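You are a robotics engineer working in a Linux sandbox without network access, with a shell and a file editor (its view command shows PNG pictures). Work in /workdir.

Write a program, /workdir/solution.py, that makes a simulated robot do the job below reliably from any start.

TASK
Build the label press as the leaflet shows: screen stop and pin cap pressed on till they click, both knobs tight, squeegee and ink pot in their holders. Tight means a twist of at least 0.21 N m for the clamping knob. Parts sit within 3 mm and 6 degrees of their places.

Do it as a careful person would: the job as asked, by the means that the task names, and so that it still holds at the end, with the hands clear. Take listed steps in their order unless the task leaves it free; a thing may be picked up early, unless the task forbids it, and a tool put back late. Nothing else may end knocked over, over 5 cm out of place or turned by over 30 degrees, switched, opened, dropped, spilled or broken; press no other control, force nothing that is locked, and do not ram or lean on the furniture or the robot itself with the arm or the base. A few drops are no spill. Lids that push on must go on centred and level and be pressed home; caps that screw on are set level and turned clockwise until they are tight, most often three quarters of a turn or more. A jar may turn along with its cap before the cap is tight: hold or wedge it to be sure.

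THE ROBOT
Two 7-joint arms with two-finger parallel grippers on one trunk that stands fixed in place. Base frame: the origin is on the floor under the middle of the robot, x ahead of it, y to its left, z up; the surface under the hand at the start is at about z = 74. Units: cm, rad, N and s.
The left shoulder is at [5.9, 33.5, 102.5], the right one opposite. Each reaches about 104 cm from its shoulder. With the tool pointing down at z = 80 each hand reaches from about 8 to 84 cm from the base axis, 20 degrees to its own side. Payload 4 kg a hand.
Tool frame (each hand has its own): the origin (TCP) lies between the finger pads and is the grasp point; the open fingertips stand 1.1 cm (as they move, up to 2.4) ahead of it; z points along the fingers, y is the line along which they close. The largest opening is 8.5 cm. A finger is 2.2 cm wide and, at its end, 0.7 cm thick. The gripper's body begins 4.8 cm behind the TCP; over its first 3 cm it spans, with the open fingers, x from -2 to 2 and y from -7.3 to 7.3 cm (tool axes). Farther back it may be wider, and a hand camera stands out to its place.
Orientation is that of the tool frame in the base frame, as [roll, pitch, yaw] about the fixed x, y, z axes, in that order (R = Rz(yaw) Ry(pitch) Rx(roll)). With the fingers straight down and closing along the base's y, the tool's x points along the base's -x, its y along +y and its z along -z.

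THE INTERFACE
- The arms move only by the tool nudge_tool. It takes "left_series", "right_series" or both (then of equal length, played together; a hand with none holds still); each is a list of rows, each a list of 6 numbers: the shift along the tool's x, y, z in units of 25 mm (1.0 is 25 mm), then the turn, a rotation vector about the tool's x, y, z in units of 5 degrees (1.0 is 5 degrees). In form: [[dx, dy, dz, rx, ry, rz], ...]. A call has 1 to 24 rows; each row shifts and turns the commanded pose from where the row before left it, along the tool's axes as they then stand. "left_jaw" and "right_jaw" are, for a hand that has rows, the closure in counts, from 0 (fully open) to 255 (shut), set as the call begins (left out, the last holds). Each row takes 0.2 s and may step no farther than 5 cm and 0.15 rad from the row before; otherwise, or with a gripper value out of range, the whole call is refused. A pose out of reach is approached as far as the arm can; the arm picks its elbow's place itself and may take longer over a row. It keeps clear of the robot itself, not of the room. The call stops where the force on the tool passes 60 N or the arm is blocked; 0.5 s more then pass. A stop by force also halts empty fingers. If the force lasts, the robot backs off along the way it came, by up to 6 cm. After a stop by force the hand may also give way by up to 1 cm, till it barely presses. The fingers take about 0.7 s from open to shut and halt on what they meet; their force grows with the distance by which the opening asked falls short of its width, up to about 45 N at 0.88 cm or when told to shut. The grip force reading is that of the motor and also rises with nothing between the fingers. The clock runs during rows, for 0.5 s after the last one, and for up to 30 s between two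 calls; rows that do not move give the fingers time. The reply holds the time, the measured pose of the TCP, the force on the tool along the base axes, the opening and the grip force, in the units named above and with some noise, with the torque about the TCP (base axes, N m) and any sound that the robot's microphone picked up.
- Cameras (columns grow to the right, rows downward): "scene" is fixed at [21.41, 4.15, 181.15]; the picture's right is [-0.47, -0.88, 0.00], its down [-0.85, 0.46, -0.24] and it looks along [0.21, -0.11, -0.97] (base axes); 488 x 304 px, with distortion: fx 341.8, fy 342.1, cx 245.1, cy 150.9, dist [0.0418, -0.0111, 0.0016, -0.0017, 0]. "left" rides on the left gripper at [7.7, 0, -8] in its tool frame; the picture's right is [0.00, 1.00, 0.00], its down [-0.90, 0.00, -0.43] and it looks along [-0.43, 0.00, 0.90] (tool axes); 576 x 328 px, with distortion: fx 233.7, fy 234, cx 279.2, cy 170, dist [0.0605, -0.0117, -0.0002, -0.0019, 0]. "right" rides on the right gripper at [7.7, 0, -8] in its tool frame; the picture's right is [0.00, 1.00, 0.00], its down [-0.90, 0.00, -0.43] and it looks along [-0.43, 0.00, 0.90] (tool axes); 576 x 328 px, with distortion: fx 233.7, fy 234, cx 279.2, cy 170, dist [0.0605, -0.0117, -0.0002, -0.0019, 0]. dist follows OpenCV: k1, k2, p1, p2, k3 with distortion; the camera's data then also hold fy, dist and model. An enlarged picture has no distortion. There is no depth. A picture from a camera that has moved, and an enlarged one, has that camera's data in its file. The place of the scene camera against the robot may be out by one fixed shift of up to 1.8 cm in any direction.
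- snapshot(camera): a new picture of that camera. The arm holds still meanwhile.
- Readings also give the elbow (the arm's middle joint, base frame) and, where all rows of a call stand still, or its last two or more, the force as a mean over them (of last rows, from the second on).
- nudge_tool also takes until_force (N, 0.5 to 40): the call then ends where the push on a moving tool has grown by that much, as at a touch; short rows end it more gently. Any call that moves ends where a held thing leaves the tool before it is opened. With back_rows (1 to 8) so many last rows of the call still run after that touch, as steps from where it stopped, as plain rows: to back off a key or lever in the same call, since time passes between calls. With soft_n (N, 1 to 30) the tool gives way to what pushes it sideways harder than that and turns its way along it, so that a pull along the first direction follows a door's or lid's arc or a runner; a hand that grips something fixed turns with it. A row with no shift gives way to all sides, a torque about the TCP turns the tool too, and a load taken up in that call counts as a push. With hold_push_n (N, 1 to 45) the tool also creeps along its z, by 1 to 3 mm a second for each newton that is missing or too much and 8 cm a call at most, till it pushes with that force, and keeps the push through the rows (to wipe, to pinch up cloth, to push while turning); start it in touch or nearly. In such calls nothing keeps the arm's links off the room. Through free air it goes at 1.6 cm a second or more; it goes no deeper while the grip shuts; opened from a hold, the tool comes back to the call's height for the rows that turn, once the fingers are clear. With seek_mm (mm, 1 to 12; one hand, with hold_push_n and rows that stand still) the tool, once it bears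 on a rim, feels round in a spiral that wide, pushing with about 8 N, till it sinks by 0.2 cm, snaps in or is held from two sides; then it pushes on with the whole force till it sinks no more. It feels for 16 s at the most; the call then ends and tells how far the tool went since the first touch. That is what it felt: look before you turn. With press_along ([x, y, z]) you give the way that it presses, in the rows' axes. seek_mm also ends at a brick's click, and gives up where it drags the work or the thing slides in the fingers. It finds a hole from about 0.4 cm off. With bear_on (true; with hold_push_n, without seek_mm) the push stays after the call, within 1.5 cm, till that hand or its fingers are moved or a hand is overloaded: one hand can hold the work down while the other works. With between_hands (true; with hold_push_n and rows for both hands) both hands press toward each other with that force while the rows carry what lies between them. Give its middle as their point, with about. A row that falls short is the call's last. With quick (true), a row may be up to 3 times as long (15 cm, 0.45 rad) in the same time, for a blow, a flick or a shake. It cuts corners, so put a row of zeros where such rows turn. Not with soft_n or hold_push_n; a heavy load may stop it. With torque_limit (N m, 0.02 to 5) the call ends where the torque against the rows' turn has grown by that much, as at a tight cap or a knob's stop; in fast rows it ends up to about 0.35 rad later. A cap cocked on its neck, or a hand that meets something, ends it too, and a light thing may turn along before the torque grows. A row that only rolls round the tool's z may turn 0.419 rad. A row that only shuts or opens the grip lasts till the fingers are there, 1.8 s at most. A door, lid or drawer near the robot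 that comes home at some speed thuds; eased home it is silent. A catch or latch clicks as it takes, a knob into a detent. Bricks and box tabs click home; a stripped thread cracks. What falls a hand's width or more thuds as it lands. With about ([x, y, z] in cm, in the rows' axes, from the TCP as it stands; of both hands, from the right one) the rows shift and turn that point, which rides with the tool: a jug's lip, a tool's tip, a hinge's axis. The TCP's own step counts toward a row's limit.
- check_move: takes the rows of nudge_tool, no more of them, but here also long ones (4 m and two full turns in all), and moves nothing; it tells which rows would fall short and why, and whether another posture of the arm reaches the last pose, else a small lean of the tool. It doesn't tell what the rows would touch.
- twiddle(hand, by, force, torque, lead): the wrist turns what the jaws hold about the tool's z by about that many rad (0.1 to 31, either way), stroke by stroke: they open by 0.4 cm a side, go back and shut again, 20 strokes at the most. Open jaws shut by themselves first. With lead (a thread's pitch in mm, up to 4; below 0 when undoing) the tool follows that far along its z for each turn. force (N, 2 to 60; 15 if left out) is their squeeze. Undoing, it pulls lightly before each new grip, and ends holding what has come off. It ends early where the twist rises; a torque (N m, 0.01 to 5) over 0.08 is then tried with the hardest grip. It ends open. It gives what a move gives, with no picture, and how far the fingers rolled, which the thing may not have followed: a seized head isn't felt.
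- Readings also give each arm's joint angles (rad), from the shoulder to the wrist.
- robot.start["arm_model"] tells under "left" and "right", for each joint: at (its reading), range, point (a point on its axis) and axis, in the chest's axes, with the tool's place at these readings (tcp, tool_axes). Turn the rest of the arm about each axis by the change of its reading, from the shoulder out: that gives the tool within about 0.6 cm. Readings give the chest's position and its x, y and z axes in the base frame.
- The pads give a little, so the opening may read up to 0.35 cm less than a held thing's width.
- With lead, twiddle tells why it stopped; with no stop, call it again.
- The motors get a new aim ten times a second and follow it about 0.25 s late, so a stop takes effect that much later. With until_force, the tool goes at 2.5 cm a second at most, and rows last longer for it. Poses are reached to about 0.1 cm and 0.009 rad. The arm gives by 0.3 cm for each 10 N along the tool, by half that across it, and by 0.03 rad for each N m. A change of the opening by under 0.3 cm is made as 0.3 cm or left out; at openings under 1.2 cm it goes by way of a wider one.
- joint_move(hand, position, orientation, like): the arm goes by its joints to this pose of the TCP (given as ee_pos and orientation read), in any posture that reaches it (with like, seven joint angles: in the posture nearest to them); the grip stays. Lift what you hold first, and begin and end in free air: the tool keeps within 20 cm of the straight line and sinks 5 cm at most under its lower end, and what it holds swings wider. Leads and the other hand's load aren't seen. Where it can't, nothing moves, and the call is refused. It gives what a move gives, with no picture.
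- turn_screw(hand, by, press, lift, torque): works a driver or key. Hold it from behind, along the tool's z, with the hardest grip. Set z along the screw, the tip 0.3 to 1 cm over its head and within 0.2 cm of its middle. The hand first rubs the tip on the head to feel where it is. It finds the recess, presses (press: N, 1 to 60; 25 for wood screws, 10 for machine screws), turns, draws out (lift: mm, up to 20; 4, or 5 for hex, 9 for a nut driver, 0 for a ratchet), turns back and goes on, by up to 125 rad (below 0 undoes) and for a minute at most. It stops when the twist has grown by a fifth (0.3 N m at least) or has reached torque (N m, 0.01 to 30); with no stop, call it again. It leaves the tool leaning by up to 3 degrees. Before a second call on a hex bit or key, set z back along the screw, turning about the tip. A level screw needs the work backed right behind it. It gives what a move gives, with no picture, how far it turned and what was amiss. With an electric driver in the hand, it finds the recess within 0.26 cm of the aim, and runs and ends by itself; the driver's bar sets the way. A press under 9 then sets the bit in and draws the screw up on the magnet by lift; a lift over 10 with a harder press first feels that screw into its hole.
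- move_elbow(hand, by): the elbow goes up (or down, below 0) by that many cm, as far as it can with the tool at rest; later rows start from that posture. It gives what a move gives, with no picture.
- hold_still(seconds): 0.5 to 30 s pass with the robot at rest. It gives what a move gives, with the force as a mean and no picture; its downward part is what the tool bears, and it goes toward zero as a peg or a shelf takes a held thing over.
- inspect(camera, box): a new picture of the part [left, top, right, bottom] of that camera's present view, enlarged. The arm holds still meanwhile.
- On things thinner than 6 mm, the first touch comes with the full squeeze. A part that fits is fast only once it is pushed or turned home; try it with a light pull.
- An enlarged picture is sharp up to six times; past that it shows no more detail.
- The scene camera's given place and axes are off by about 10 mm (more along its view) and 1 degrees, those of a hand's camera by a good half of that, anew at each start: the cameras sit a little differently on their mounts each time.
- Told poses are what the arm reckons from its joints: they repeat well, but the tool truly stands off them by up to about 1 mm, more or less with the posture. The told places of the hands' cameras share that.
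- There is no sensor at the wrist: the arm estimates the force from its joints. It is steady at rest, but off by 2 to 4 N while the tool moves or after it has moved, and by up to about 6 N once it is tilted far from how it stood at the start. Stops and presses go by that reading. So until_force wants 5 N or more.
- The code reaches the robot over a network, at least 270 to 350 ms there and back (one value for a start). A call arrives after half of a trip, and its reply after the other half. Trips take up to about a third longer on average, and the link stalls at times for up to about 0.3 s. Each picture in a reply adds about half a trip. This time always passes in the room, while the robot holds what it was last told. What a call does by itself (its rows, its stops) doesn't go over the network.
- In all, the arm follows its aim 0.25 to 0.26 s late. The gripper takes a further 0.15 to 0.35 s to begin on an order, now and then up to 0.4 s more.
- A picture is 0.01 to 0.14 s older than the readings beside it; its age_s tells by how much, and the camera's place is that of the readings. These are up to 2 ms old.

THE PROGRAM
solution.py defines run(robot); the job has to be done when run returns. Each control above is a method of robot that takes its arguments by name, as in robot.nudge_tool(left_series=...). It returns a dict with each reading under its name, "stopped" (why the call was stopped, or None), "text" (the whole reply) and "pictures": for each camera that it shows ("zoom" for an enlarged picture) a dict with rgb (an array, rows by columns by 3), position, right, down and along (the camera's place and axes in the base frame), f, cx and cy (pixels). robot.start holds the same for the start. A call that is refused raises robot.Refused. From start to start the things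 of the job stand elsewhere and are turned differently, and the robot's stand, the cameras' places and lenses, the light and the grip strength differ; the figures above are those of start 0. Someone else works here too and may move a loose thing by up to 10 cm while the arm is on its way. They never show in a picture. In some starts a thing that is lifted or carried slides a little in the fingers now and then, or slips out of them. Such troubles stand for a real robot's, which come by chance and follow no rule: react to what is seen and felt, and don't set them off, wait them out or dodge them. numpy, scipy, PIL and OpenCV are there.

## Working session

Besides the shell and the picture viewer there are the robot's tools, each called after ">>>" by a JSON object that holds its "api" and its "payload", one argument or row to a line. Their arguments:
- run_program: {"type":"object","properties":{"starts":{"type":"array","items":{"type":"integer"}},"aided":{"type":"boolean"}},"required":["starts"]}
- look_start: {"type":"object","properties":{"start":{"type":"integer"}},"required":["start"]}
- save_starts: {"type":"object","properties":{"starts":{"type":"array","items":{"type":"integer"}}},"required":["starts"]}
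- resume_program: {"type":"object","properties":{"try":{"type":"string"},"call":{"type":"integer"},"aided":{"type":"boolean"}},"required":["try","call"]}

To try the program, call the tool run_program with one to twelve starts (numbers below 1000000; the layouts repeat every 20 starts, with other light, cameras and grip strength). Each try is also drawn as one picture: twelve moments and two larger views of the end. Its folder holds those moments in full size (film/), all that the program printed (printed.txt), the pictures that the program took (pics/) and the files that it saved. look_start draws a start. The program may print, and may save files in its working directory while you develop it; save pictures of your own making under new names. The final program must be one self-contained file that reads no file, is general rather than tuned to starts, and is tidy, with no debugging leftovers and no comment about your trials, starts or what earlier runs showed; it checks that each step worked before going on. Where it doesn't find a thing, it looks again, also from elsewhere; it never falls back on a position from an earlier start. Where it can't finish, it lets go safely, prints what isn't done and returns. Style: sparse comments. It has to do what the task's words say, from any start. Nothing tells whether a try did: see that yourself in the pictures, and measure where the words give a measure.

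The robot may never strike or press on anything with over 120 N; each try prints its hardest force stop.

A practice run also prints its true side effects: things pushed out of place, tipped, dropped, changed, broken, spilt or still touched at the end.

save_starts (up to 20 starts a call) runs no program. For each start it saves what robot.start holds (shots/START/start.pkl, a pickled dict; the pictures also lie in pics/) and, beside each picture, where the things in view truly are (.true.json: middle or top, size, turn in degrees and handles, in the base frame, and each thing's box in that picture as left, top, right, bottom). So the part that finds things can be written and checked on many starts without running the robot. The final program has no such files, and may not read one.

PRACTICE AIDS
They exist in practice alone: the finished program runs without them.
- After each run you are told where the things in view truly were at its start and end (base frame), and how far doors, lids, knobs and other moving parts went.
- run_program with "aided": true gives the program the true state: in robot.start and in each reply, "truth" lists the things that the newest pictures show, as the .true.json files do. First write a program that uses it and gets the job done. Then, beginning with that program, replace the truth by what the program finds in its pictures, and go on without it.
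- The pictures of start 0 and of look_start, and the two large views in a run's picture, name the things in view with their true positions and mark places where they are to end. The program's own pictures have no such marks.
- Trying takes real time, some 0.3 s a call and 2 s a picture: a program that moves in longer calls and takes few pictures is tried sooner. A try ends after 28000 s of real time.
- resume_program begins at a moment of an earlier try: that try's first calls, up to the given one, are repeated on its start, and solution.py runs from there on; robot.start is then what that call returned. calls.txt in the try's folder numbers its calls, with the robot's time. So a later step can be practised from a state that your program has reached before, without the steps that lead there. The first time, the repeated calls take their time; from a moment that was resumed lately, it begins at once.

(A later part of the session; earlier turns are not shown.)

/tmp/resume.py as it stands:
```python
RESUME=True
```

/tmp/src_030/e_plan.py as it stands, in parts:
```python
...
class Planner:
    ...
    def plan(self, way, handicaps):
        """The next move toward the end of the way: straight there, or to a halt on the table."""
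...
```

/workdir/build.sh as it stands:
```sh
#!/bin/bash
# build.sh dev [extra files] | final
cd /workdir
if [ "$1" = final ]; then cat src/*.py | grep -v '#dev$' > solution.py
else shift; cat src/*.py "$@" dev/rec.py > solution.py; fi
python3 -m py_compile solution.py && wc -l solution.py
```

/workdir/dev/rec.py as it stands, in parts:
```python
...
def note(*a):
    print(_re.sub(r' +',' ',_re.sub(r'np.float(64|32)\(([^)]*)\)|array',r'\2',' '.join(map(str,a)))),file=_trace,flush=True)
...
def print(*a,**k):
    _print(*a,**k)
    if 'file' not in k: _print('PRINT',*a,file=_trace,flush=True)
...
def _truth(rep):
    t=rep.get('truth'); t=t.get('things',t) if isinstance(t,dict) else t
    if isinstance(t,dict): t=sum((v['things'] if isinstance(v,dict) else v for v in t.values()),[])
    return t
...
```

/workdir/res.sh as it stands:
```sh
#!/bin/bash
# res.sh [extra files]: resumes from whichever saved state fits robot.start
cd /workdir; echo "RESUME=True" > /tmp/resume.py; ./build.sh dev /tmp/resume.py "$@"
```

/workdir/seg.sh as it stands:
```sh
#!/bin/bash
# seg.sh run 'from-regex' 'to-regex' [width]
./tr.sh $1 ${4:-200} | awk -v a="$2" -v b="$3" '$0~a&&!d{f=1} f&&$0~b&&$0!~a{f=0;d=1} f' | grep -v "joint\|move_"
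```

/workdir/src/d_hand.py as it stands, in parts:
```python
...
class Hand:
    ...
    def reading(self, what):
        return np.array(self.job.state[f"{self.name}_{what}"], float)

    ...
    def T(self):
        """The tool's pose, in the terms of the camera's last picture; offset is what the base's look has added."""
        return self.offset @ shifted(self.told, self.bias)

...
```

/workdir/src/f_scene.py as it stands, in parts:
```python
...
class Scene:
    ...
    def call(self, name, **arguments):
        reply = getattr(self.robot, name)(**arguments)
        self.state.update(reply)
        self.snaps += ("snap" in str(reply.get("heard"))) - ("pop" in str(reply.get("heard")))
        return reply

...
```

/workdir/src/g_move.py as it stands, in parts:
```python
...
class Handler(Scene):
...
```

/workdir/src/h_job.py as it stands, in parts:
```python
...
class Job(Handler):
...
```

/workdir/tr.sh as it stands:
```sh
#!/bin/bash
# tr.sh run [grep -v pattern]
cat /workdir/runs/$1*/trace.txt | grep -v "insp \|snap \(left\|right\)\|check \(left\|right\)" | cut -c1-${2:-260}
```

View /workdir/view/a.png

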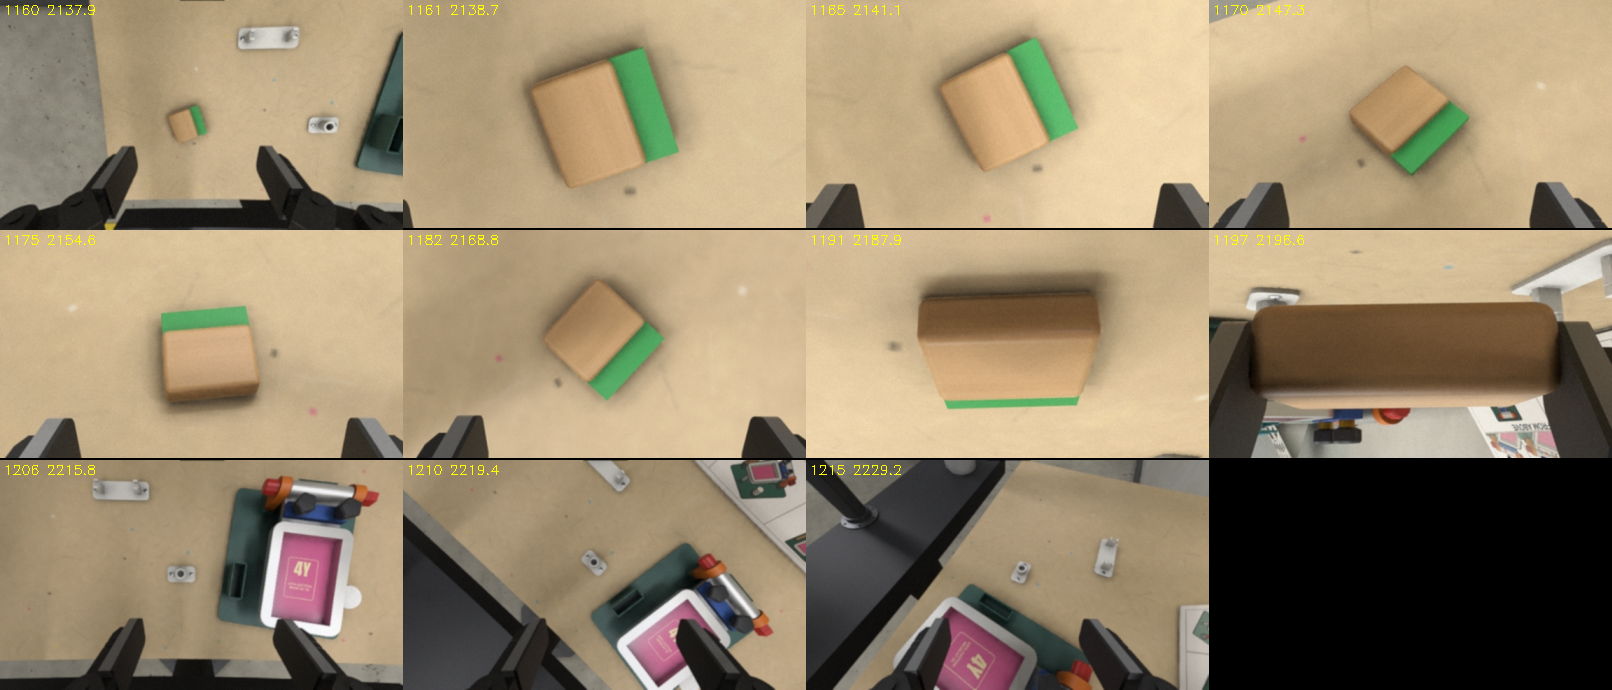

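```bash
cd /workdir && cat > /tmp/sl.py <<'E'
import glob,re,sys
for d in sorted(glob.glob('/workdir/runs/0*')):
    try: L=open(d+'/trace.txt').read().split('\n')
    except Exception: continue
    for i,l in enumerate(L):
        if l.startswith('PRINT') and 'slipped' in l and not any(x.startswith('DROP') for x in L[max(0,i-6):i]):
            name=l.split('the ')[1].split(' slipped')[0]
            mv=[x for x in L[max(0,i-12):i] if 'nudge' in x][-2:]
            f=next((x for x in L[i:] if x.startswith('found '+name)),'-')
            print(d[-12:],name,'|',' > '.join(' '.join(re.search(r'([lr]\d+) (\[.*?\]) F.*? (w[\d.]+)',x).groups()) for x in mv),'|',f[6+len(name):][:70])
E
python3 /tmp/sl.py
```

```text
020_start107 hinge block | r3 [45.27, 20.42, 87.32] w3.19 > r24 [48.08, 8.3, 89.39] w0.0 |  [37.44 5.49 74.73] 126 [ 1. -0.05 -0.06] 1.32
020_start109 platen post | r3 [42.31, -1.71, 78.66] w3.01 > r3 [42.33, -1.71, 83.64] w0.0 |  [39.69 -3.62 75.39] 91 [ 1. -0. 0.] 0.98
020_start109 hinge block | l3 [28.59, 1.01, 87.28] w3.18 > l24 [34.27, -3.96, 89.34] w0.0 | 
021_start114 platen post | l1 [44.2, -2.71, 78.35] w2.99 > l3 [44.21, -2.71, 80.4] w2.39 |  [44.38 -2.79 75.88] 16 [ 0. -0. 1.] 1.36
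024_start132 hinge block | r3 [30.59, -34.78, 83.31] w1.59 > r3 [30.66, -34.76, 88.32] w0.0 |  [ 35.27 -36.05 74.74] 148 [1. 0.01 0.01] 1.53
025_start147 hinge block | r2 [45.21, 20.34, 82.35] w3.2 > r2 [45.22, 20.35, 87.34] w2.16 |  [51.54 23.8 74.76] -163 [1. 0.03 0.02] 1.69
026_start208 platen | l3 [31.03, 5.19, 83.64] w5.59 > l20 [32.15, -12.36, 85.44] w0.37 |  [32.15 -7.76 75.99] -153 [0.15 0.33 0.93] 0.0
026_start208 squeegee | l3 [40.65, 24.4, 83.0] w6.0 > l24 [36.19, 7.79, 90.65] w1.36 |  [21.55 3.17 74.83] -37 [1. 0. 0.] 1.5
026_start209 platen post | r3 [20.38, -30.79, 85.22] w2.88 > r6 [20.35, -30.8, 85.72] w0.0 |  [ 30.54 -35.38 75.41] -141 [ 1. 0.01 -0.04] 1.5
026_start209 platen post | r2 [30.85, -35.82, 84.1] w4.0 > r15 [34.79, -16.87, 86.27] w1.21 |  [ 29.88 -16.41 76.21] -170 [-1. 0.01 0. ] 0.0
026_start212 hinge block | r2 [52.04, 1.79, 88.2] w1.61 > r9 [48.6, -5.87, 90.36] w0.0 |  [54.16 -4.02 74.69] -147 [ 1. -0.02 -0.01] 1.63
026_start212 hinge block | r3 [25.82, 0.9, 88.23] w1.61 > r9 [33.54, -16.56, 90.36] w0.0 |  [34.47 -3.41 74.69] 82 [ 1. 0.02 -0.02] 1.56
027_start213 screen stop | r3 [45.7, 15.28, 83.9] w1.92 > r16 [42.11, -3.61, 88.59] w0.0 |  [ 42.98 -84.15 74.91] -38 [1. 0. 0.] 1.25
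027_start215 squeegee | l3 [55.93, 24.6, 83.1] w5.98 > l24 [53.49, 20.4, 90.13] w0.75 |  [61.97 16.39 74.77] 160 [1. 0. 0.] 1.33
027_start216 platen | l3 [32.09, 4.54, 78.42] w5.47 > l2 [32.06, 4.45, 79.1] w0.0 |  [32.72 4.49 74.87] 25 [-0. -0. 1.] 1.92
027_start216 clamp bar | r1 [63.65, -11.34, 76.75] w2.19 > r2 [63.67, -11.34, 78.79] w0.0 |  [ 62.98 -11.04 74.43] 71 [-0. -0. 1.] 1.71
027_start225 squeegee | l1 [40.79, 11.75, 75.99] w6.01 > l2 [40.76, 11.79, 77.92] w4.18 |  [38.74 8.4 74.89] 79 [ 1. 0. -0.] 1.64
027_start225 squeegee | l1 [40.24, 10.86, 76.34] w6.01 > l3 [40.24, 10.84, 78.38] w5.33 |  [39.68 7.87 74.89] 95 [ 1. 0. -0.] 1.63
027_start229 clamp bar | r1 [25.35, 12.48, 76.79] w2.2 > r2 [25.4, 12.52, 78.8] w1.44 |  [25.5 12. 74.48] 169 [0. 0. 1.] 1.61
028_start302 platen post | r3 [27.28, 11.55, 85.61] w2.99 > r11 [34.77, 0.91, 88.17] w0.0 |  [27.97 14.43 75.45] 25 [ 1. 0. -0.] 1.66
028_start302 hinge block | l2 [32.58, 3.72, 88.39] w1.6 > l21 [33.64, -0.29, 90.2] w0.0 |  [26.29 6.63 74.76] 115 [ 1. 0. -0.01] 1.76
028_start302 ink pot | r2 [35.52, 9.78, 85.18] w3.93 > r24 [44.59, -2.09, 88.73] w1.24 |  [44.97 -9.39 75.94] 0 [-0. 0. 1.] 1.44
028_start303 squeegee | l3 [58.88, 35.54, 82.96] w6.01 > l24 [59.41, 22.74, 90.7] w0.8 |  [58.85 19.98 74.83] -64 [1. 0. 0.] 1.65
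028_start305 screen | r1 [35.97, -78.5, 77.3] w1.6 > r3 [36.01, -78.48, 79.37] w0.0 |  [ 32.92 -73.54 74.72] -148 [-0. 0. 1.] 1.59
028_start305 screen | r1 [35.89, -78.47, 77.19] w1.6 > r2 [35.84, -78.48, 79.25] w0.0 |  [ 32.84 -73.58 74.71] -148 [-0. 0. 1.] 1.57
028_start313 clamp bar | r3 [36.1, -3.14, 83.98] w2.07 > r12 [36.06, -3.15, 84.41] w0.0 |  [36.5 -1.59 75.02] 17 [-0.03 1. -0.01] 1.57
028_start314 squeegee | l3 [49.19, 29.55, 78.09] w5.99 > l3 [49.16, 29.55, 83.09] w4.11 |  [51.13 32.86 74.83] -62 [ 1. -0. 0.] 1.42
028_start332 squeegee | l3 [32.47, 35.5, 83.12] w6.01 > l24 [33.86, 32.75, 90.79] w2.25 |  [41.35 41.66 74.86] -176 [1. 0. 0.] 1.46
029_start304 platen | l3 [34.97, 2.04, 83.66] w5.59 > l24 [37.24, -5.82, 85.51] w1.92 |  [32.92 -0.41 74.94] 147 [ 0. -0. 1.] 1.65
029_start310 pin cap | r3 [45.26, -48.27, 83.81] w2.28 > r5 [49.53, -39.62, 82.43] w0.0 |  [ 47.71 -69.24 74.94] 153 [1. 0.01 0.01] 1.47
029_start312 ink pot | r3 [34.09, 21.66, 85.13] w3.87 > r11 [33.51, 10.91, 87.22] w0.0 |  [35.91 18.99 75.85] 44 [0.99 0.1 0.02] 1.47
029_start315 platen post | r3 [29.49, 20.09, 80.42] w2.99 > r3 [29.46, 20.09, 80.93] w0.0 |  [28.53 19.79 75.43] 173 [ 1. -0.01 -0.06] 1.36
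029_start319 screen stop | r3 [42.35, 22.46, 83.89] w1.89 > r15 [39.54, 14.02, 88.49] w0.0 |  [41.9 19.48 74.89] 63 [1. 0. 0.] 1.34
029_start319 screen stop | l1 [40.84, 17.45, 76.91] w1.89 > l3 [40.84, 17.49, 78.92] w0.0 |  [42.04 19.25 74.89] -107 [ 1. 0. -0.] 1.34
029_start319 screen | r1 [37.38, -58.96, 77.05] w1.6 > r3 [37.34, -58.92, 79.05] w0.0 |  [ 32.14 -56.21 74.62] -117 [-0. 0. 1.] 1.59
```

```bash
cd /workdir && for r in 027_start213 026_start209 029_start310 026_start208 028_start332; do echo $r; grep -n "CHECKPOINT\|slipped" runs/$r/trace.txt | grep -B1 slipped | tr '\n' ' '; echo; done; ./seg.sh 027_start213 '^plan screen stop' 'PRINT' 200 | head -30
cat > dev/slip.py <<'E'

_pick=Handler.pick
_setjaw=Hand.set_jaw
def _setjaw2(self,width):
    r=_setjaw(self,width)
    if GENTLE and width==0 and self.opening>0.5 and not self.held:
        r=_setjaw(self,self.opening-GENTLE); note('GRIP',self.opening,self.reading('grasp_force'))
    return r
Hand.set_jaw=_setjaw2
def _check(self,reply=None):
    if self.held and self.opening<self.width-(0.2 if GENTLE else 0.45):
        self.job.call('hold_still',seconds=3)
        t=_truth(self.job.call('snapshot',camera='scene'))
        _print('SLIP',self.held.name,self.T[:3,3].round(1),self.T[:3,2].round(2),[x['centre'] for x in t if _NAMES.get(x['name']) is self.held.kind])
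        raise SystemExit
    return reply
Hand.check=_check
_fit=Job.fit
def _fit2(self,seat):
    _fit(self,seat); _print('no slip'); raise SystemExit
Job.fit=_fit2
_run0=run
def run(robot):
    try: _run0(robot)
    except SystemExit: pass
E
echo "GENTLE=0" > /tmp/g0.py; echo "GENTLE=0.35" > /tmp/g1.py; ./res.sh /tmp/g0.py dev/slip.py
```

```text
027_start213
120:CHECKPOINT 150 157:PRINT the screen stop slipped out of the fingers 
026_start209
167:CHECKPOINT 176 183:PRINT the platen post slipped out of the fingers 184:CHECKPOINT 192 226:PRINT the platen post slipped out of the fingers 
029_start310
418:CHECKPOINT 398 434:PRINT the pin cap slipped out of the fingers 
026_start208
215:CHECKPOINT 233 228:PRINT the platen slipped out of the fingers -- 1088:CHECKPOINT 905 1103:PRINT the squeegee slipped out of the fingers 
028_start332
829:CHECKPOINT 756 847:PRINT the squeegee slipped out of the fingers 
plan screen stop False [34 30] [72 72] [inf inf]
relay 1.78 [50.7 15. 74.9] [1. 0. 0.]
 # 152 280.1 nudge r6 [34.01, -59.95, 106.05] F[-1.5, 0.7, -0.3] w8.52 
 # 157 286.8 nudge l4 [43.72, 15.97, 83.98] F[0.7, 1.9, -1.1] w8.52 {'left_jaw': 0} 
relook screen stop [ 0.04 0.25 -0. -0. -0. -0. ] 0.41 0.75
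 # 160 289.8 nudge l3 [43.71, 16.22, 79.78] F[-0.6, 0.2, -0.2] w4.32 {'left_jaw': 126} 
 # 161 291.7 nudge l1 [43.66, 16.22, 76.99] F[-0.3, 0.7, 0.2] w4.32 {'until_force': 9} 
 # 162 293.7 nudge l1 [43.67, 16.22, 77.03] F[-0.2, 0.9, 0.4] w1.92 {'left_jaw': 255} 
 # 163 295.2 nudge l3 [43.76, 16.23, 78.98] F[0.1, 1.1, -1.6] w1.92 
 # 164 296.4 nudge l2 [43.75, 16.27, 84.01] F[1.5, 0.1, -1.2] w1.92 
regard screen stop (([ 0.01, 0.02, 0.01, -0. , 0.01, 0. ]), 0.16, 0.31) (([-0.59, -0.01, 0.63, 0. , -0.14, 0. ]), 0.16, 0.19)
 # 167 300.4 nudge l10 [46.66, 14.97, 79.96] F[1.2, 1.4, -1.5] w1.92 
regard screen stop (([ 0.02, 0.03, 0.01, -0. , 0. , 0. ]), 0.16, 0.35) (([ 0.02, 0.03, 0. , -0. , 0. , 0. ]), 0.17, 0.36)
 # 170 302.5 nudge l1 [46.74, 15.02, 78.08] F[1.1, 0.4, -0.5] w1.92 
 # 171 304.4 nudge l5 [46.74, 14.98, 77.01] F[-0.1, 0.7, 2.4] w1.92 {'until_force': 6} 
 # 172 305.8 nudge l1 [46.74, 14.98, 76.89] F[0.5, 1.1, -1.0] w3.12 {'left_jaw': 163} 
 # 173 307.1 nudge l2 [46.73, 15.02, 78.9] F[-0.6, 0.4, -0.6] w3.12 
 # 174 308.5 nudge l3 [46.77, 15.01, 83.87] F[0.6, -0.2, -1.2] w3.12 
plan screen stop False [58 52] [72 72] [2.33 1.43]
 # 176 313.4 nudge l12 [34.02, 59.93, 105.9] F[0.9, 1.6, -0.4] w3.12 
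 # 181 322.3 nudge r5 [45.76, 15.12, 83.88] F[0.3, 1.9, 0.5] w8.52 {'right_jaw': 0} 
relook screen stop [ 0.01 0.26 0. -0. -0. -0. ] 0.63 0.77
 # 184 325.3 nudge r3 [45.72, 15.28, 79.96] F[-0.5, 0.7, 0.3] w4.32 {'right_jaw': 126} 
 # 185 327.4 nudge r1 [45.72, 15.34, 76.85] F[1.0, 2.6, 0.5] w4.32 {'until_force': 9} 
 # 186 329.8 nudge r1 [45.72, 15.33, 76.89] F[1.1, 2.6, 0.7] w1.92 {'right_jaw': 255} 
 # 187 331.2 nudge r3 [45.74, 15.3, 78.89] F[0.5, 1.7, 0.5] w1.92 
 # 188 332.7 nudge r3 [45.7, 15.28, 83.9] F[1.3, 2.4, 0.0] w1.92 
regard screen stop (([ 0.01, -0.01, 0.01, -0. , -0.01, 0. ]), 0.6, 0.8) (([ 0.01, -0.01, 0.01, -0. , -0.02, 0. ]), 0.62, 0.83)
 # 191 336.1 nudge r16 [42.11, -3.61, 88.59] F[0.1, 0.6, 0.2] w0.0 stopped in row 8 (right hand): the held thing left the tool; the commanded pose is now the measured one
2800 solution.py
```

>>> {"api": "resume_program", "payload": {
  "try": "027_start213",
  "call": 150,
  "aided": true
}}

```text
start 213: the program ran to its end; ended at 343 s after 44 calls; force stops 0; side effects: none; picture: runs/031_start213/film.png
truly, at the start (base frame, cm): press base middle [48.3, -19.9, 77.3], turned -92.0 degrees; platen post middle [37.9, 14.8, 76.0], turned 174.0 degrees; label platen middle [52.9, 4.3, 75.0], turned -77.0 degrees; hinge block middle [68.0, -17.3, 77.7], turned 24.0 degrees; hinge block middle [65.9, -33.4, 77.7], turned -83.0 degrees; press head middle [70.5, -57.6, 75.7], turned -45.0 degrees; hinge pin middle [61.4, 8.4, 76.4], turned 0.0 degrees; printing screen middle [43.4, -67.4, 74.7], turned 146.0 degrees; clamp bar middle [36.0, -3.2, 74.5], turned 176.0 degrees; squeegee middle [49.0, 27.6, 74.9], turned -87.0 degrees; white ink pot middle [36.2, 3.2, 76.0], turned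 -156.0 degrees; pin cap middle [58.4, -36.3, 75.0], turned 112.0 degrees; screen stop middle [44.5, 15.2, 74.9], turned -55.0 degrees; clamping knob middle [46.5, -38.1, 75.1], turned 73.0 degrees; clamping knob middle [49.5, -46.4, 75.1], turned -22.0 degrees; leaflet middle [82.8, -25.5, 87.3], turned -93.0 degrees
truly, at the end (base frame, cm): press base middle [48.3, -19.9, 77.3], turned -92.0 degrees; platen post middle [37.9, 14.8, 76.0], turned 174.0 degrees; label platen middle [54.5, 5.2, 75.0], turned -47.0 degrees; hinge block middle [68.0, -17.3, 77.7], turned 24.0 degrees; hinge block middle [65.9, -33.4, 77.7], turned -83.0 degrees; press head middle [70.5, -57.6, 75.7], turned -45.0 degrees; hinge pin middle [61.4, 8.4, 76.4], turned 0.0 degrees; printing screen middle [43.4, -67.4, 74.7], turned 146.0 degrees; clamp bar middle [36.0, -3.2, 74.5], turned 176.0 degrees; squeegee middle [49.0, 27.6, 74.9], turned -87.0 degrees; white ink pot middle [36.2, 3.2, 76.0], turned -156.0 degrees; screen stop middle [49.3, -4.3, 74.9], turned -107.0 degrees; clamping knob middle [46.5, -38.1, 75.1], turned 73.0 degrees
SLIP screen stop [42.1 -3.9 88.5] [-0.09  0.46 -0.89] [[49.3, -4.3, 74.9]]
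# worst 48.04 screen stop [-15.62  11.3   -2.56] t0 y0; platen post [-34.42  -8.08  -0.8 ] t0 y-4; platen [-25.25   8.76  -3.79] t0 y-45; hinge block [ 2.25  9.13 -0.8 ] t0 y26; hinge block [ 7.7   7.44 -0.8 ] t0 y9; press head [37.12 14.59 -5.26] t0 y-43; hinge pin [-28.29   1.88  -4.2 ] t0 y0; pin cap [ 8.79  0.01 -5.6 ] t0 y0; screen [47.61 -2.1  -6.09] t0 y-32; clamp bar [-16.38 -19.72  -6.55] t0 y-2; knob [21.15 -8.34 -7.65] t0 y0; knob [15.15 -8.34 -7.65] t0 y0; ink pot [-31.68  -7.68  -0.78] t0 y0; squeegee [-38.2    4.49  -3.1 ] t0 y5
# real 85 s, waiting 77 s; robot 342 s
```

```bash
cd /workdir && ./res.sh /tmp/g1.py dev/slip.py
```

```text
2800 solution.py
```

>>> {"api": "resume_program", "payload": {
  "try": "027_start213",
  "call": 150,
  "aided": true
}}

```text
start 213: the program ran to its end; ended at 361 s after 60 calls; force stops 0; side effects: none; picture: runs/032_start213/film.png
truly, at the start (base frame, cm): press base middle [48.3, -19.9, 77.3], turned -92.0 degrees; platen post middle [37.9, 14.8, 76.0], turned 174.0 degrees; label platen middle [52.9, 4.3, 75.0], turned -77.0 degrees; hinge block middle [68.0, -17.3, 77.7], turned 24.0 degrees; hinge block middle [65.9, -33.4, 77.7], turned -83.0 degrees; press head middle [70.5, -57.6, 75.7], turned -45.0 degrees; hinge pin middle [61.4, 8.4, 76.4], turned 0.0 degrees; printing screen middle [43.4, -67.4, 74.7], turned 146.0 degrees; clamp bar middle [36.0, -3.2, 74.5], turned 176.0 degrees; squeegee middle [49.0, 27.6, 74.9], turned -87.0 degrees; white ink pot middle [36.2, 3.2, 76.0], turned -156.0 degrees; pin cap middle [58.4, -36.3, 75.0], turned 112.0 degrees; screen stop middle [44.5, 15.2, 74.9], turned -55.0 degrees; clamping knob middle [46.5, -38.1, 75.1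], turned 73.0 degrees; clamping knob middle [49.5, -46.4, 75.1], turned -22.0 degrees; leaflet middle [82.8, -25.5, 87.3], turned -93.0 degrees
truly, at the end (base frame, cm): press base middle [48.3, -19.9, 77.3], turned -92.0 degrees; platen post middle [37.9, 14.8, 76.0], turned 174.0 degrees; label platen middle [52.9, 4.3, 75.0], turned -77.0 degrees; hinge block middle [68.0, -17.3, 77.7], turned 24.0 degrees; hinge block middle [65.9, -33.4, 77.7], turned -83.0 degrees; press head middle [70.5, -57.6, 75.7], turned -45.0 degrees; hinge pin middle [61.4, 8.4, 76.4], turned 0.0 degrees; printing screen middle [43.4, -67.4, 74.7], turned 146.0 degrees; clamp bar middle [36.0, -3.2, 74.5], turned 176.0 degrees; squeegee middle [49.0, 27.6, 74.9], turned -87.0 degrees; white ink pot middle [36.2, 3.2, 76.0], turned -156.0 degrees; screen stop middle [37.6, -19.5, 77.4], turned -31.0 degrees; clamping knob middle [46.5, -38.1, 75.1], turned 73.0 degrees; clamping knob middle [49.5, -46.4, 75.1], turned -22.0 degrees; leaflet middle [82.8, -25.5, 87.3], turned -93.0 degrees
no slip
# worst 48.04 platen post [-34.42  -8.08  -0.8 ] t0 y-4; platen [-24.31   7.18  -3.79] t0 y15; hinge block [ 2.25  9.13 -0.8 ] t0 y26; hinge block [ 7.7   7.44 -0.8 ] t0 y9; press head [37.12 14.59 -5.26] t0 y-43; hinge pin [-28.29   1.88  -4.2 ] t0 y0; pin cap unseen; screen [47.61 -2.1  -6.09] t0 y-32; clamp bar [-16.38 -19.72  -6.55] t0 y-2; knob [21.15 -8.34 -7.65] t0 y0; knob [15.15 -8.34 -7.65] t0 y0; ink pot [-31.68  -7.68  -0.78] t0 y0; squeegee [-38.2    4.49  -3.1 ] t0 y5
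# real 110 s, waiting 105 s; robot 359 s
```

```bash
cd /workdir && ./tr.sh 032_start213 220 | grep -v "joint\|move_" | sed -n 8,60p; ./tr.sh 031_start213 220 | tail -22 | head -8
```

```text
 # 160 289.8 nudge l3 [43.72, 16.19, 79.78] F[-0.1, 1.0, 0.1] w4.32 {'left_jaw': 126} 
 # 161 291.8 nudge l1 [43.69, 16.21, 76.96] F[0.0, 0.9, 1.0] w4.32 {'until_force': 9} 
 # 162 293.8 nudge l1 [43.69, 16.19, 76.99] F[-0.8, 0.7, -0.8] w1.92 {'left_jaw': 255} 
 # 163 294.9 nudge l1 [43.7, 16.2, 76.99] F[-0.9, 0.6, -0.6] w1.92 {'left_jaw': 208} 
GRIP 1.92 23.4
 # 164 296.3 nudge l3 [43.74, 16.17, 79.07] F[1.6, -0.2, -1.7] w1.92 
 # 165 297.8 nudge l3 [43.77, 16.24, 84.09] F[1.1, 0.5, -1.0] w1.92 
regard screen stop (([ 0. , 0.02, 0. , -0. , 0.01, 0. ]), 0.17, 0.29) (([-0.58, -0.02, 0.61, 0. , -0.14, -0. ]), 0.18, 0.2) (([-0.32, 0. , 0.31, -0. , -0.08, 0. ]), 0.13, 0.2)
 # 168 301.9 nudge l10 [46.69, 14.98, 80.0] F[2.2, 0.9, -0.8] w1.92 
regard screen stop (([ 0.02, 0.07, -0. , -0. , 0.01, 0.01]), 0.27, 0.41) (([ 0.02, 0.06, -0.01, -0. , 0.01, 0.01]), 0.25, 0.38) (([ 0.02, 0.06, -0.01, -0. , 0.01, 0.01]), 0.25, 0.38)
 # 171 304.3 nudge l1 [46.75, 14.99, 78.05] F[-0.4, 1.7, -0.9] w1.92 
 # 172 306.2 nudge l5 [46.78, 15.01, 77.02] F[1.1, 1.6, 2.4] w1.87 {'until_force': 6} 
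 # 173 307.6 nudge l1 [46.78, 15.02, 76.9] F[0.6, 1.4, -0.2] w3.12 {'left_jaw': 163} 
 # 174 308.9 nudge l2 [46.82, 14.99, 78.92] F[-0.5, -0.3, -0.9] w3.12 
 # 175 310.4 nudge l3 [46.86, 14.97, 83.9] F[0.6, 0.3, -1.3] w3.12 
plan screen stop False [58 52] [72 72] [2.34 1.43]
 # 177 315.2 nudge l12 [34.13, 59.88, 106.03] F[-0.9, 1.3, -0.3] w3.12 
 # 182 323.5 nudge r5 [45.64, 15.07, 83.91] F[1.1, 1.1, 0.1] w8.52 {'right_jaw': 0} 
relook screen stop [ 0.08 0.28 0. -0. -0. 0.01] 0.63 0.81 0.57
 # 185 326.7 nudge r3 [45.68, 15.32, 79.93] F[-0.5, 1.5, 2.1] w4.32 {'right_jaw': 126} 
 # 186 328.8 nudge r1 [45.66, 15.23, 76.84] F[0.3, 1.9, 0.7] w4.32 {'until_force': 9} 
 # 187 330.9 nudge r1 [45.66, 15.24, 76.87] F[0.4, 2.1, 0.8] w1.87 {'right_jaw': 255} 
 # 188 331.9 nudge r1 [45.66, 15.23, 76.88] F[0.2, 2.1, 0.7] w1.87 {'right_jaw': 209} 
GRIP 1.87 23.9
 # 189 333.4 nudge r3 [45.66, 15.22, 78.84] F[1.1, 1.5, -2.6] w1.87 
 # 190 334.7 nudge r2 [45.65, 15.24, 83.83] F[-0.8, 2.2, -2.6] w1.87 
regard screen stop (([ 0.05, -0.02, 0.01, -0. , -0.01, 0. ]), 0.63, 0.84) (([ 0.08, -0.01, -0.01, -0. , 0.04, 0. ]), 0.65, 0.79) (([ 0.14, -0.01, -0.11, -0. , 0. , 0. ]), 0.68, 0.85)
 # 193 340.0 nudge r16 [38.66, -20.93, 83.56] F[0.8, -0.4, -1.8] w1.87 
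register [ 0.13 0.055 0.118 0.007 -0.002 -0.011] 0.61 315
regard screen stop (([ 0.02, -0.01, -0. , 0. , 0. , -0. ]), 0.61, 0.84) (([ 0.03, -0. , -0.01, 0. , 0.05, -0. ]), 0.66, 0.87) (([ 0.02, -0. , 0. , -0. , 0.07, 0. ]), 0.6, 0.78)
line up [ 0.233 0.097 -1.261 0.007 0.006 -0. ]
 # 197 343.1 nudge r2 [38.97, -20.87, 82.27] F[-1.7, -0.2, -0.4] w1.87 
register [-0.021 -0.079 0.038 0.001 -0.002 -0.003] 0.61 340
regard screen stop (([ 0.01, 0. , -0.01, -0. , 0.01, 0. ]), 0.68, 0.86) (([ 0.01, 0. , -0.01, -0. , 0.01, 0. ]), 0.68, 0.86) (([ 0.01, 0. , -0.01, -0. , 0.01, 0. ]), 0.68, 0.86)
line up [ 0.009 -0.056 0.046 0.007 0.005 -0. ]
 # 200 345.8 nudge r1 [39.0, -20.94, 82.22] F[0.5, -0.5, 0.2] w1.87 
 # 201 348.7 nudge r10 [38.95, -20.92, 80.06] F[-2.1, 0.3, 3.2] w1.87 {'until_force': 9} 
short 0.07
 # 202 350.8 nudge r6 [38.86, -20.86, 79.7] F[-3.0, -1.7, 18.6] w1.87 {'hold_push_n': 22, 'press_along': [0.87, 0.0, 0.49]} heard: snap
 # 203 352.6 nudge r5 [38.85, -20.86, 79.72] F[-3.2, 1.5, 1.4] w1.87 {'hold_push_n': 1.5, 'press_along': [0.87, 0.0, 0.49]} 
short -0.28
 # 204 354.5 nudge r1 [38.85, -20.86, 79.71] F[-0.9, 1.5, -1.7] w2.81 {'right_jaw': 173} 
 # 205 355.8 nudge r2 [38.94, -20.94, 81.59] F[-2.4, 0.1, -1.7] w2.81 
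 # 206 357.1 nudge r2 [38.96, -21.0, 86.57] F[-0.9, -0.4, -1.5] w2.81 
 # 207 359.1 nudge r1 [38.97, -20.99, 86.52] F[-0.7, -0.7, -1.5] w8.52 {'right_jaw': 0} 
register [-0.009 0.071 -0.047 0.001 -0. 0. ] 0.58 200
examine screen stop [ 0.002 0. 0.029 -0.002 0.003 0. ] 0.7 246 0.62 0
 # 210 snap scene 
TRUE screen stop [-0.13 -0.01 -0.06] 0 0
TRUE platen post [-34.42 -8.08 -0.8 ] 0 -4.0
TRUE platen [-24.31 7.18 -3.79] 0 15.0
TRUE hinge block [ 2.25 9.13 -0.8 ] 0 26.0
TRUE hinge block [ 7.7 7.44 -0.8 ] 0 9.0
 # 188 334.6 nudge r2 [45.62, 14.72, 83.93] F[0.0, 1.3, -0.7] w1.87 
regard screen stop (([ 0.09, -0.06, 0. , 0.01, 0.01, -0.01]), 0.72, 0.9) (([ 0.16, -0.05, -0.09, 0. , 0.04, -0.01]), 0.71, 0.85) (([ 0.04, -0.05, 0.08, 0. , 0.09, -0. ]), 0.52, 0.66)
 # 191 338.3 nudge r16 [42.05, -3.87, 88.57] F[0.0, 0.7, -1.5] w0.0 heard: thud | stopped in row 8 (right hand): the held thing left the tool; the commanded pose is now the measured one
 # 192 342.1 hold_ {'seconds': 3} 
 # 193 snap scene 
 # 194 snap scene 
TRUE screen stop [-15.62 11.3 -2.56] 0 0
TRUE platen post [-34.42 -8.08 -0.8 ] 0 -4.0
```

```bash
cd /workdir && python3 - <<'E'
s=open('dev/slip.py').read()
a=s.index('def _setjaw2'); b=s.index('Hand.set_jaw=')
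s=s[:a]+'''_w=[0]
def _pick2(self,plan,wary):
    _w[0]=plan.width; return _pick(self,plan,wary)
Handler.pick=_pick2
def _setjaw2(self,width):
    if GENTLE and width==0 and not self.held:
        r=_setjaw(self,_w[0]-GENTLE); note('GRIP',self.opening,self.reading('grasp_force')); return r
    return _setjaw(self,width)
'''+s[b:]
open('dev/slip.py','w').write(s)
E
echo "GENTLE=0.4" > /tmp/g1.py; ./res.sh /tmp/g1.py dev/slip.py
```

```text
2803 solution.py
```

>>> {"api": "resume_program", "payload": {
  "try": "027_start213",
  "call": 150,
  "aided": true
}}

```text
start 213: the program ran to its end; ended at 359 s after 58 calls; force stops 0; side effects: none; picture: runs/033_start213/film.png
truly, at the start (base frame, cm): press base middle [48.3, -19.9, 77.3], turned -92.0 degrees; platen post middle [37.9, 14.8, 76.0], turned 174.0 degrees; label platen middle [52.9, 4.3, 75.0], turned -77.0 degrees; hinge block middle [68.0, -17.3, 77.7], turned 24.0 degrees; hinge block middle [65.9, -33.4, 77.7], turned -83.0 degrees; press head middle [70.5, -57.6, 75.7], turned -45.0 degrees; hinge pin middle [61.4, 8.4, 76.4], turned 0.0 degrees; printing screen middle [43.4, -67.4, 74.7], turned 146.0 degrees; clamp bar middle [36.0, -3.2, 74.5], turned 176.0 degrees; squeegee middle [49.0, 27.6, 74.9], turned -87.0 degrees; white ink pot middle [36.2, 3.2, 76.0], turned -156.0 degrees; pin cap middle [58.4, -36.3, 75.0], turned 112.0 degrees; screen stop middle [44.5, 15.2, 74.9], turned -55.0 degrees; clamping knob middle [46.5, -38.1, 75.1], turned 73.0 degrees; clamping knob middle [49.5, -46.4, 75.1], turned -22.0 degrees; leaflet middle [82.8, -25.5, 87.3], turned -93.0 degrees
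truly, at the end (base frame, cm): press base middle [48.3, -19.9, 77.3], turned -92.0 degrees; platen post middle [37.9, 14.8, 76.0], turned 174.0 degrees; label platen middle [52.9, 4.3, 75.0], turned -77.0 degrees; hinge block middle [68.0, -17.3, 77.7], turned 24.0 degrees; hinge block middle [65.9, -33.4, 77.7], turned -83.0 degrees; press head middle [70.5, -57.6, 75.7], turned -45.0 degrees; hinge pin middle [61.4, 8.4, 76.4], turned 0.0 degrees; printing screen middle [43.4, -67.4, 74.7], turned 146.0 degrees; clamp bar middle [36.0, -3.2, 74.5], turned 176.0 degrees; squeegee middle [49.0, 27.6, 74.9], turned -87.0 degrees; white ink pot middle [36.2, 3.2, 76.0], turned -156.0 degrees; screen stop middle [37.6, -19.5, 77.4], turned -12.0 degrees; clamping knob middle [46.5, -38.1, 75.1], turned 73.0 degrees; clamping knob middle [49.5, -46.4, 75.1], turned -22.0 degrees; leaflet middle [82.8, -25.5, 87.3], turned -93.0 degrees
no slip
# worst 48.04 platen post [-34.42  -8.08  -0.8 ] t0 y-4; platen [-24.31   7.18  -3.79] t0 y15; hinge block [ 2.25  9.13 -0.8 ] t0 y26; hinge block [ 7.7   7.44 -0.8 ] t0 y9; press head [37.12 14.59 -5.26] t0 y-43; hinge pin [-28.29   1.88  -4.2 ] t0 y0; pin cap unseen; screen [47.61 -2.1  -6.09] t0 y-32; clamp bar [-16.38 -19.72  -6.55] t0 y-2; knob [21.15 -8.34 -7.65] t0 y0; knob [15.15 -8.34 -7.65] t0 y0; ink pot [-31.68  -7.68  -0.78] t0 y0; squeegee [-38.2    4.49  -3.1 ] t0 y5
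# real 116 s, waiting 111 s; robot 357 s
```

```bash
cd /workdir && ./tr.sh 033_start213 200 | grep -v "joint\|move_" | grep -A14 GRIP | tail -17
```

```text
relook screen stop [ 0.04 0.57 0. -0. -0. 0.01] 0.69 0.76 0.61
--
GRIP 1.87 18.2
 # 187 331.1 nudge r3 [45.56, 15.65, 78.82] F[-1.7, 1.2, 0.9] w1.87 
 # 188 332.4 nudge r2 [45.56, 15.62, 83.87] F[-0.4, 0.7, -0.4] w1.87 
regard screen stop (([ 0.04, -0.03, 0. , 0. , -0.01, -0. ]), 0.65, 0.86) (([ 0.07, -0.02, -0.03, 0. , 0.04, 0. ]), 0.67, 0.81) (([ 0.06, -0.02, -0.01, 0. , 0.07, 0. ]), 0.56, 0.71)
 # 191 337.7 nudge r16 [38.53, -20.88, 83.39] F[-0.5, 1.7, -1.3] w1.87 
register [ 0.108 0.16 0.049 0.004 0.001 -0.007] 0.37 311
regard screen stop (([ 0.02, -0.01, -0. , -0. , 0. , 0. ]), 0.62, 0.85) (([-0.03, -0.01, 0.2 , 0. , 0.09, -0. ]), 0.39, 0.57) (([-0.03, -0.01, 0.2 , 0. , 0.09, -0. ]), 0.39, 0.57)
line up [ 0.389 0.102 -1.18 0.001 0.002 -0. ]
 # 195 340.9 nudge r2 [39.03, -20.84, 82.26] F[-1.2, 0.7, -1.2] w1.87 
register [-0.001 -0.138 0.063 0.004 -0.003 -0.004] 0.58 346
regard screen stop (([ 0.01, -0. , -0.01, -0. , 0.01, 0. ]), 0.64, 0.86) (([-0. , -0. , 0.15, 0. , -0. , 0. ]), 0.43, 0.64) (([-0. , -0. , 0.15, 0. , -0. , 0. ]), 0.43, 0.64)
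line up [-0.108 -0.031 0.003 0.013 0.005 -0. ]
 # 198 343.4 nudge r1 [38.99, -20.93, 82.28] F[-0.7, 1.0, -1.9] w1.87 
 # 199 346.3 nudge r10 [38.97, -20.92, 80.09] F[-0.7, -0.5, 5.6] w1.87 {'until_force': 9} 
short 0.15
```

```bash
cd /workdir && rm dev/slip.py && cp /tmp/final_030.py solution.py && grep -n CHECKPOINT runs/028_start316/trace.txt | tr '\n' ' '; ./seg.sh 028_start316 '^plan hinge pin' '^plan pin cap' 230 | head -60
```

```text
1:CHECKPOINT 0 108:CHECKPOINT 136 110:CHECKPOINT 136 152:CHECKPOINT 170 189:CHECKPOINT 200 224:CHECKPOINT 228 261:CHECKPOINT 259 296:CHECKPOINT 287 331:CHECKPOINT 315 396:CHECKPOINT 369 439:CHECKPOINT 416 548:CHECKPOINT 533 615:CHECKPOINT 588 621:CHECKPOINT 593 664:CHECKPOINT 625 704:CHECKPOINT 655 718:CHECKPOINT 669 782:CHECKPOINT 722 928:CHECKPOINT 862 964:CHECKPOINT 891 plan hinge pin False [118 64] [70 64] [ 0. 20.41]
 # 317 508.4 nudge r10 [33.89, -59.83, 105.94] F[1.9, -0.7, 1.7] w8.49 
 # 322 519.2 nudge l4 [56.45, 15.56, 84.62] F[-0.5, 0.8, 0.1] w8.49 {'left_jaw': 0} 
relook hinge pin [ 0.03 -0.09 -0. 0. 0. -0.02] 0.48 0.75
 # 325 521.6 nudge l3 [56.46, 15.46, 81.39] F[-0.7, 0.6, -0.1] w4.59 {'left_jaw': 117} 
 # 326 524.0 nudge l1 [56.47, 15.44, 77.65] F[0.2, 1.5, -0.5] w4.59 {'until_force': 9} 
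 # 327 525.5 nudge l1 [56.47, 15.45, 77.62] F[0.0, 1.7, -0.1] w2.23 {'left_jaw': 255} 
 # 328 526.7 nudge l2 [56.41, 15.46, 79.69] F[-1.2, 1.5, -1.5] w2.23 
 # 329 528.1 nudge l3 [56.39, 15.49, 84.64] F[-0.9, 1.6, -1.1] w2.23 
regard hinge pin (([-0.08, 0.02, -0.02, 0. , 0.01, 0. ]), 0.62, 0.79) (([-0.24, 0.02, 0.15, 0. , 0.03, 0. ]), 0.67, 0.82)
 # 332 531.4 nudge l7 [53.06, -11.35, 86.35] F[-1.4, 3.0, -2.3] w2.23 
register [-0.037 0.018 -0.006 0.001 -0.002 -0.001] 0.59 615
 # 336 535.2 nudge l3 [53.11, 2.26, 84.85] F[-0.7, 1.4, -0.6] w2.23 
 # 337 536.3 nudge l1 [53.13, 2.15, 81.87] F[-0.5, 1.8, -1.6] w2.23 
 # 341 547.0 nudge r4 [42.52, -7.28, 85.49] F[1.8, 1.6, -2.7] w8.49 {'right_jaw': 0} 
register [-0.134 0.054 0.074 0.001 0.003 0.001] 0.51 316
register [-0.002 0.013 0.014 -0.001 0.001 0.001] 0.71 60
regard hinge pin (([-0.01, 0. , 0.02, -0. , 0.01, -0.01]), 0.36, 0.55) (([ 0.18, -0.01, -0.14, -0. , -0.02, -0. ]), 0.29, 0.44)
line up [-0.02 -1.179 0.119 -0.014 0. -0.007]
 # 346 551.6 nudge l2 [53.01, 1.17, 81.9] F[-1.8, 2.5, -0.7] w2.23 
register [-0.005 0.014 -0.004 0.002 -0. 0. ] 0.52 318
register [-0.066 -0.02 0.012 -0.001 0.001 -0.001] 0.62 78
regard hinge pin (([-0.08, 0. , 0.1 , -0. , -0. , -0. ]), 0.33, 0.51) (([ 0.2 , -0. , -0.16, 0. , -0.02, 0.01]), 0.38, 0.54)
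line up [ 0.003 -0.019 0.065 0.002 -0. -0.002]
 # 351 555.4 nudge l1 [53.04, 1.26, 82.01] F[-1.6, 2.3, -0.9] w2.23 
 # 352 557.6 nudge l22 [53.07, -0.22, 81.85] F[-1.2, 2.2, -1.0] w2.23 {'until_force': 12} stopped in row 5 (left hand): TOUCH
short 12.99
 # 353 575.0 nudge l3 [53.29, -0.51, 81.93] F[-2.2, 7.3, -2.1] w2.23 {'hold_push_n': 15, 'press_along': [-1.0, 0.0, 0.02], 'seek_mm': 3} the left tool went since the first touch: [0.25, -0.26, -0.03]
short 12.71
 # 354 576.6 nudge l22 [53.36, -0.68, 82.03] F[-0.7, 1.4, -1.3] w2.23 {'until_force': 12} stopped in row 3 (left hand): TOUCH
short 12.54
 # 355 589.3 nudge l3 [53.76, -8.62, 82.91] F[-0.9, 1.6, -2.0] w2.23 {'hold_push_n': 15, 'press_along': [-1.0, 0.01, 0.01], 'seek_mm': 4} the left tool went since the first touch: [0.28, -7.9, 0.77]
short 4.54
 # 356 593.9 nudge l19 [53.88, -13.26, 83.34] F[1.3, 4.4, 4.8] w2.23 {'until_force': 12} 
short -0.06
 # 360 597.1 nudge r4 [42.46, -7.39, 101.07] F[1.9, 1.7, -5.2] w8.49 
 # 363 606.3 nudge r1 [33.85, -59.84, 105.93] F[-0.1, 0.0, 1.1] w8.49 
 # 364 608.1 nudge l1 [53.8, -13.37, 83.33] F[-1.0, 1.7, -0.5] w3.13 {'left_jaw': 163} 
 # 365 609.4 nudge l2 [53.63, -13.47, 84.99] F[-1.0, 1.1, -0.5] w3.13 
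 # 366 610.6 nudge l2 [53.65, -13.44, 89.93] F[-0.9, 1.4, -1.4] w3.13 
 # 367 612.4 nudge l1 [53.65, -13.45, 89.96] F[-0.8, 1.4, -0.9] w8.53 {'left_jaw': 0} 
register [-0.052 0.118 0.115 -0.002 0.005 -0.007] 0.25 583
PRINT the base is not where it was
CHECKPOINT 369
 # 371 619.1 nudge l17 [34.16, 59.9, 106.16] F[-0.9, 0.6, -1.4] w8.53 
 # 375 627.7 nudge r1 [38.81, -20.89, 107.35] F[2.3, 0.0, -1.6] w8.49 {'right_jaw': 0} 
base again [ 0.04 -0.23 -0.01 -0. 0. -0.01] 0.7
 # 381 639.2 nudge r2 [49.78, -15.06, 96.0] F[1.7, -0.5, -0.3] w8.49 {'right_jaw': 0} 
register [-0.033 0.105 0.028 -0.001 0. 0.001] 0.54 507
examine hinge pin [-0.131 -0.057 -0.076 0. 0.006 0.005] 0.28 181 -0.38 4.8
 # 386 644.3 nudge r10 [53.48, -24.01, 92.59] F[1.4, -2.0, 2.0] w8.49 {'right_jaw': 0} 
register [ 0.009 0.014 0.038 -0.004 0.001 0.002] 0.54 593
examine hinge pin [ 0.266 0.101 -0.364 0. -0.022 -0.014] 0.25 77 0.24 1.9
 # 392 654.6 nudge r19 [46.01, -6.22, 92.67] F[1.0, -0.5, -3.7] w8.49 {'right_jaw': 0} 
 # 393 656.0 nudge r2 [46.09, -6.24, 101.04] F[2.0, 2.0, -4.7] w8.49 
 # 396 664.2 nudge r2 [46.05, -6.19, 92.56] F[2.0, 0.9, -1.9] w8.49 {'right_jaw': 0} 
register [ 0.019 0.149 0.013 0.002 -0.001 0.003] 0.51 494
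examine hinge pin [ 0.154 -0.106 -0.006 0. -0.006 0.006] 0.2 169 -0.39 6.3
 # 400 670.7 nudge r12 [33.77, -59.67, 105.72] F[0.1, -1.8, -0.1] w8.49 
 # 404 677.6 nudge l2 [50.71, -11.2, 95.99] F[-0.5, 2.0, -1.6] w8.53 {'left_jaw': 0} 
```

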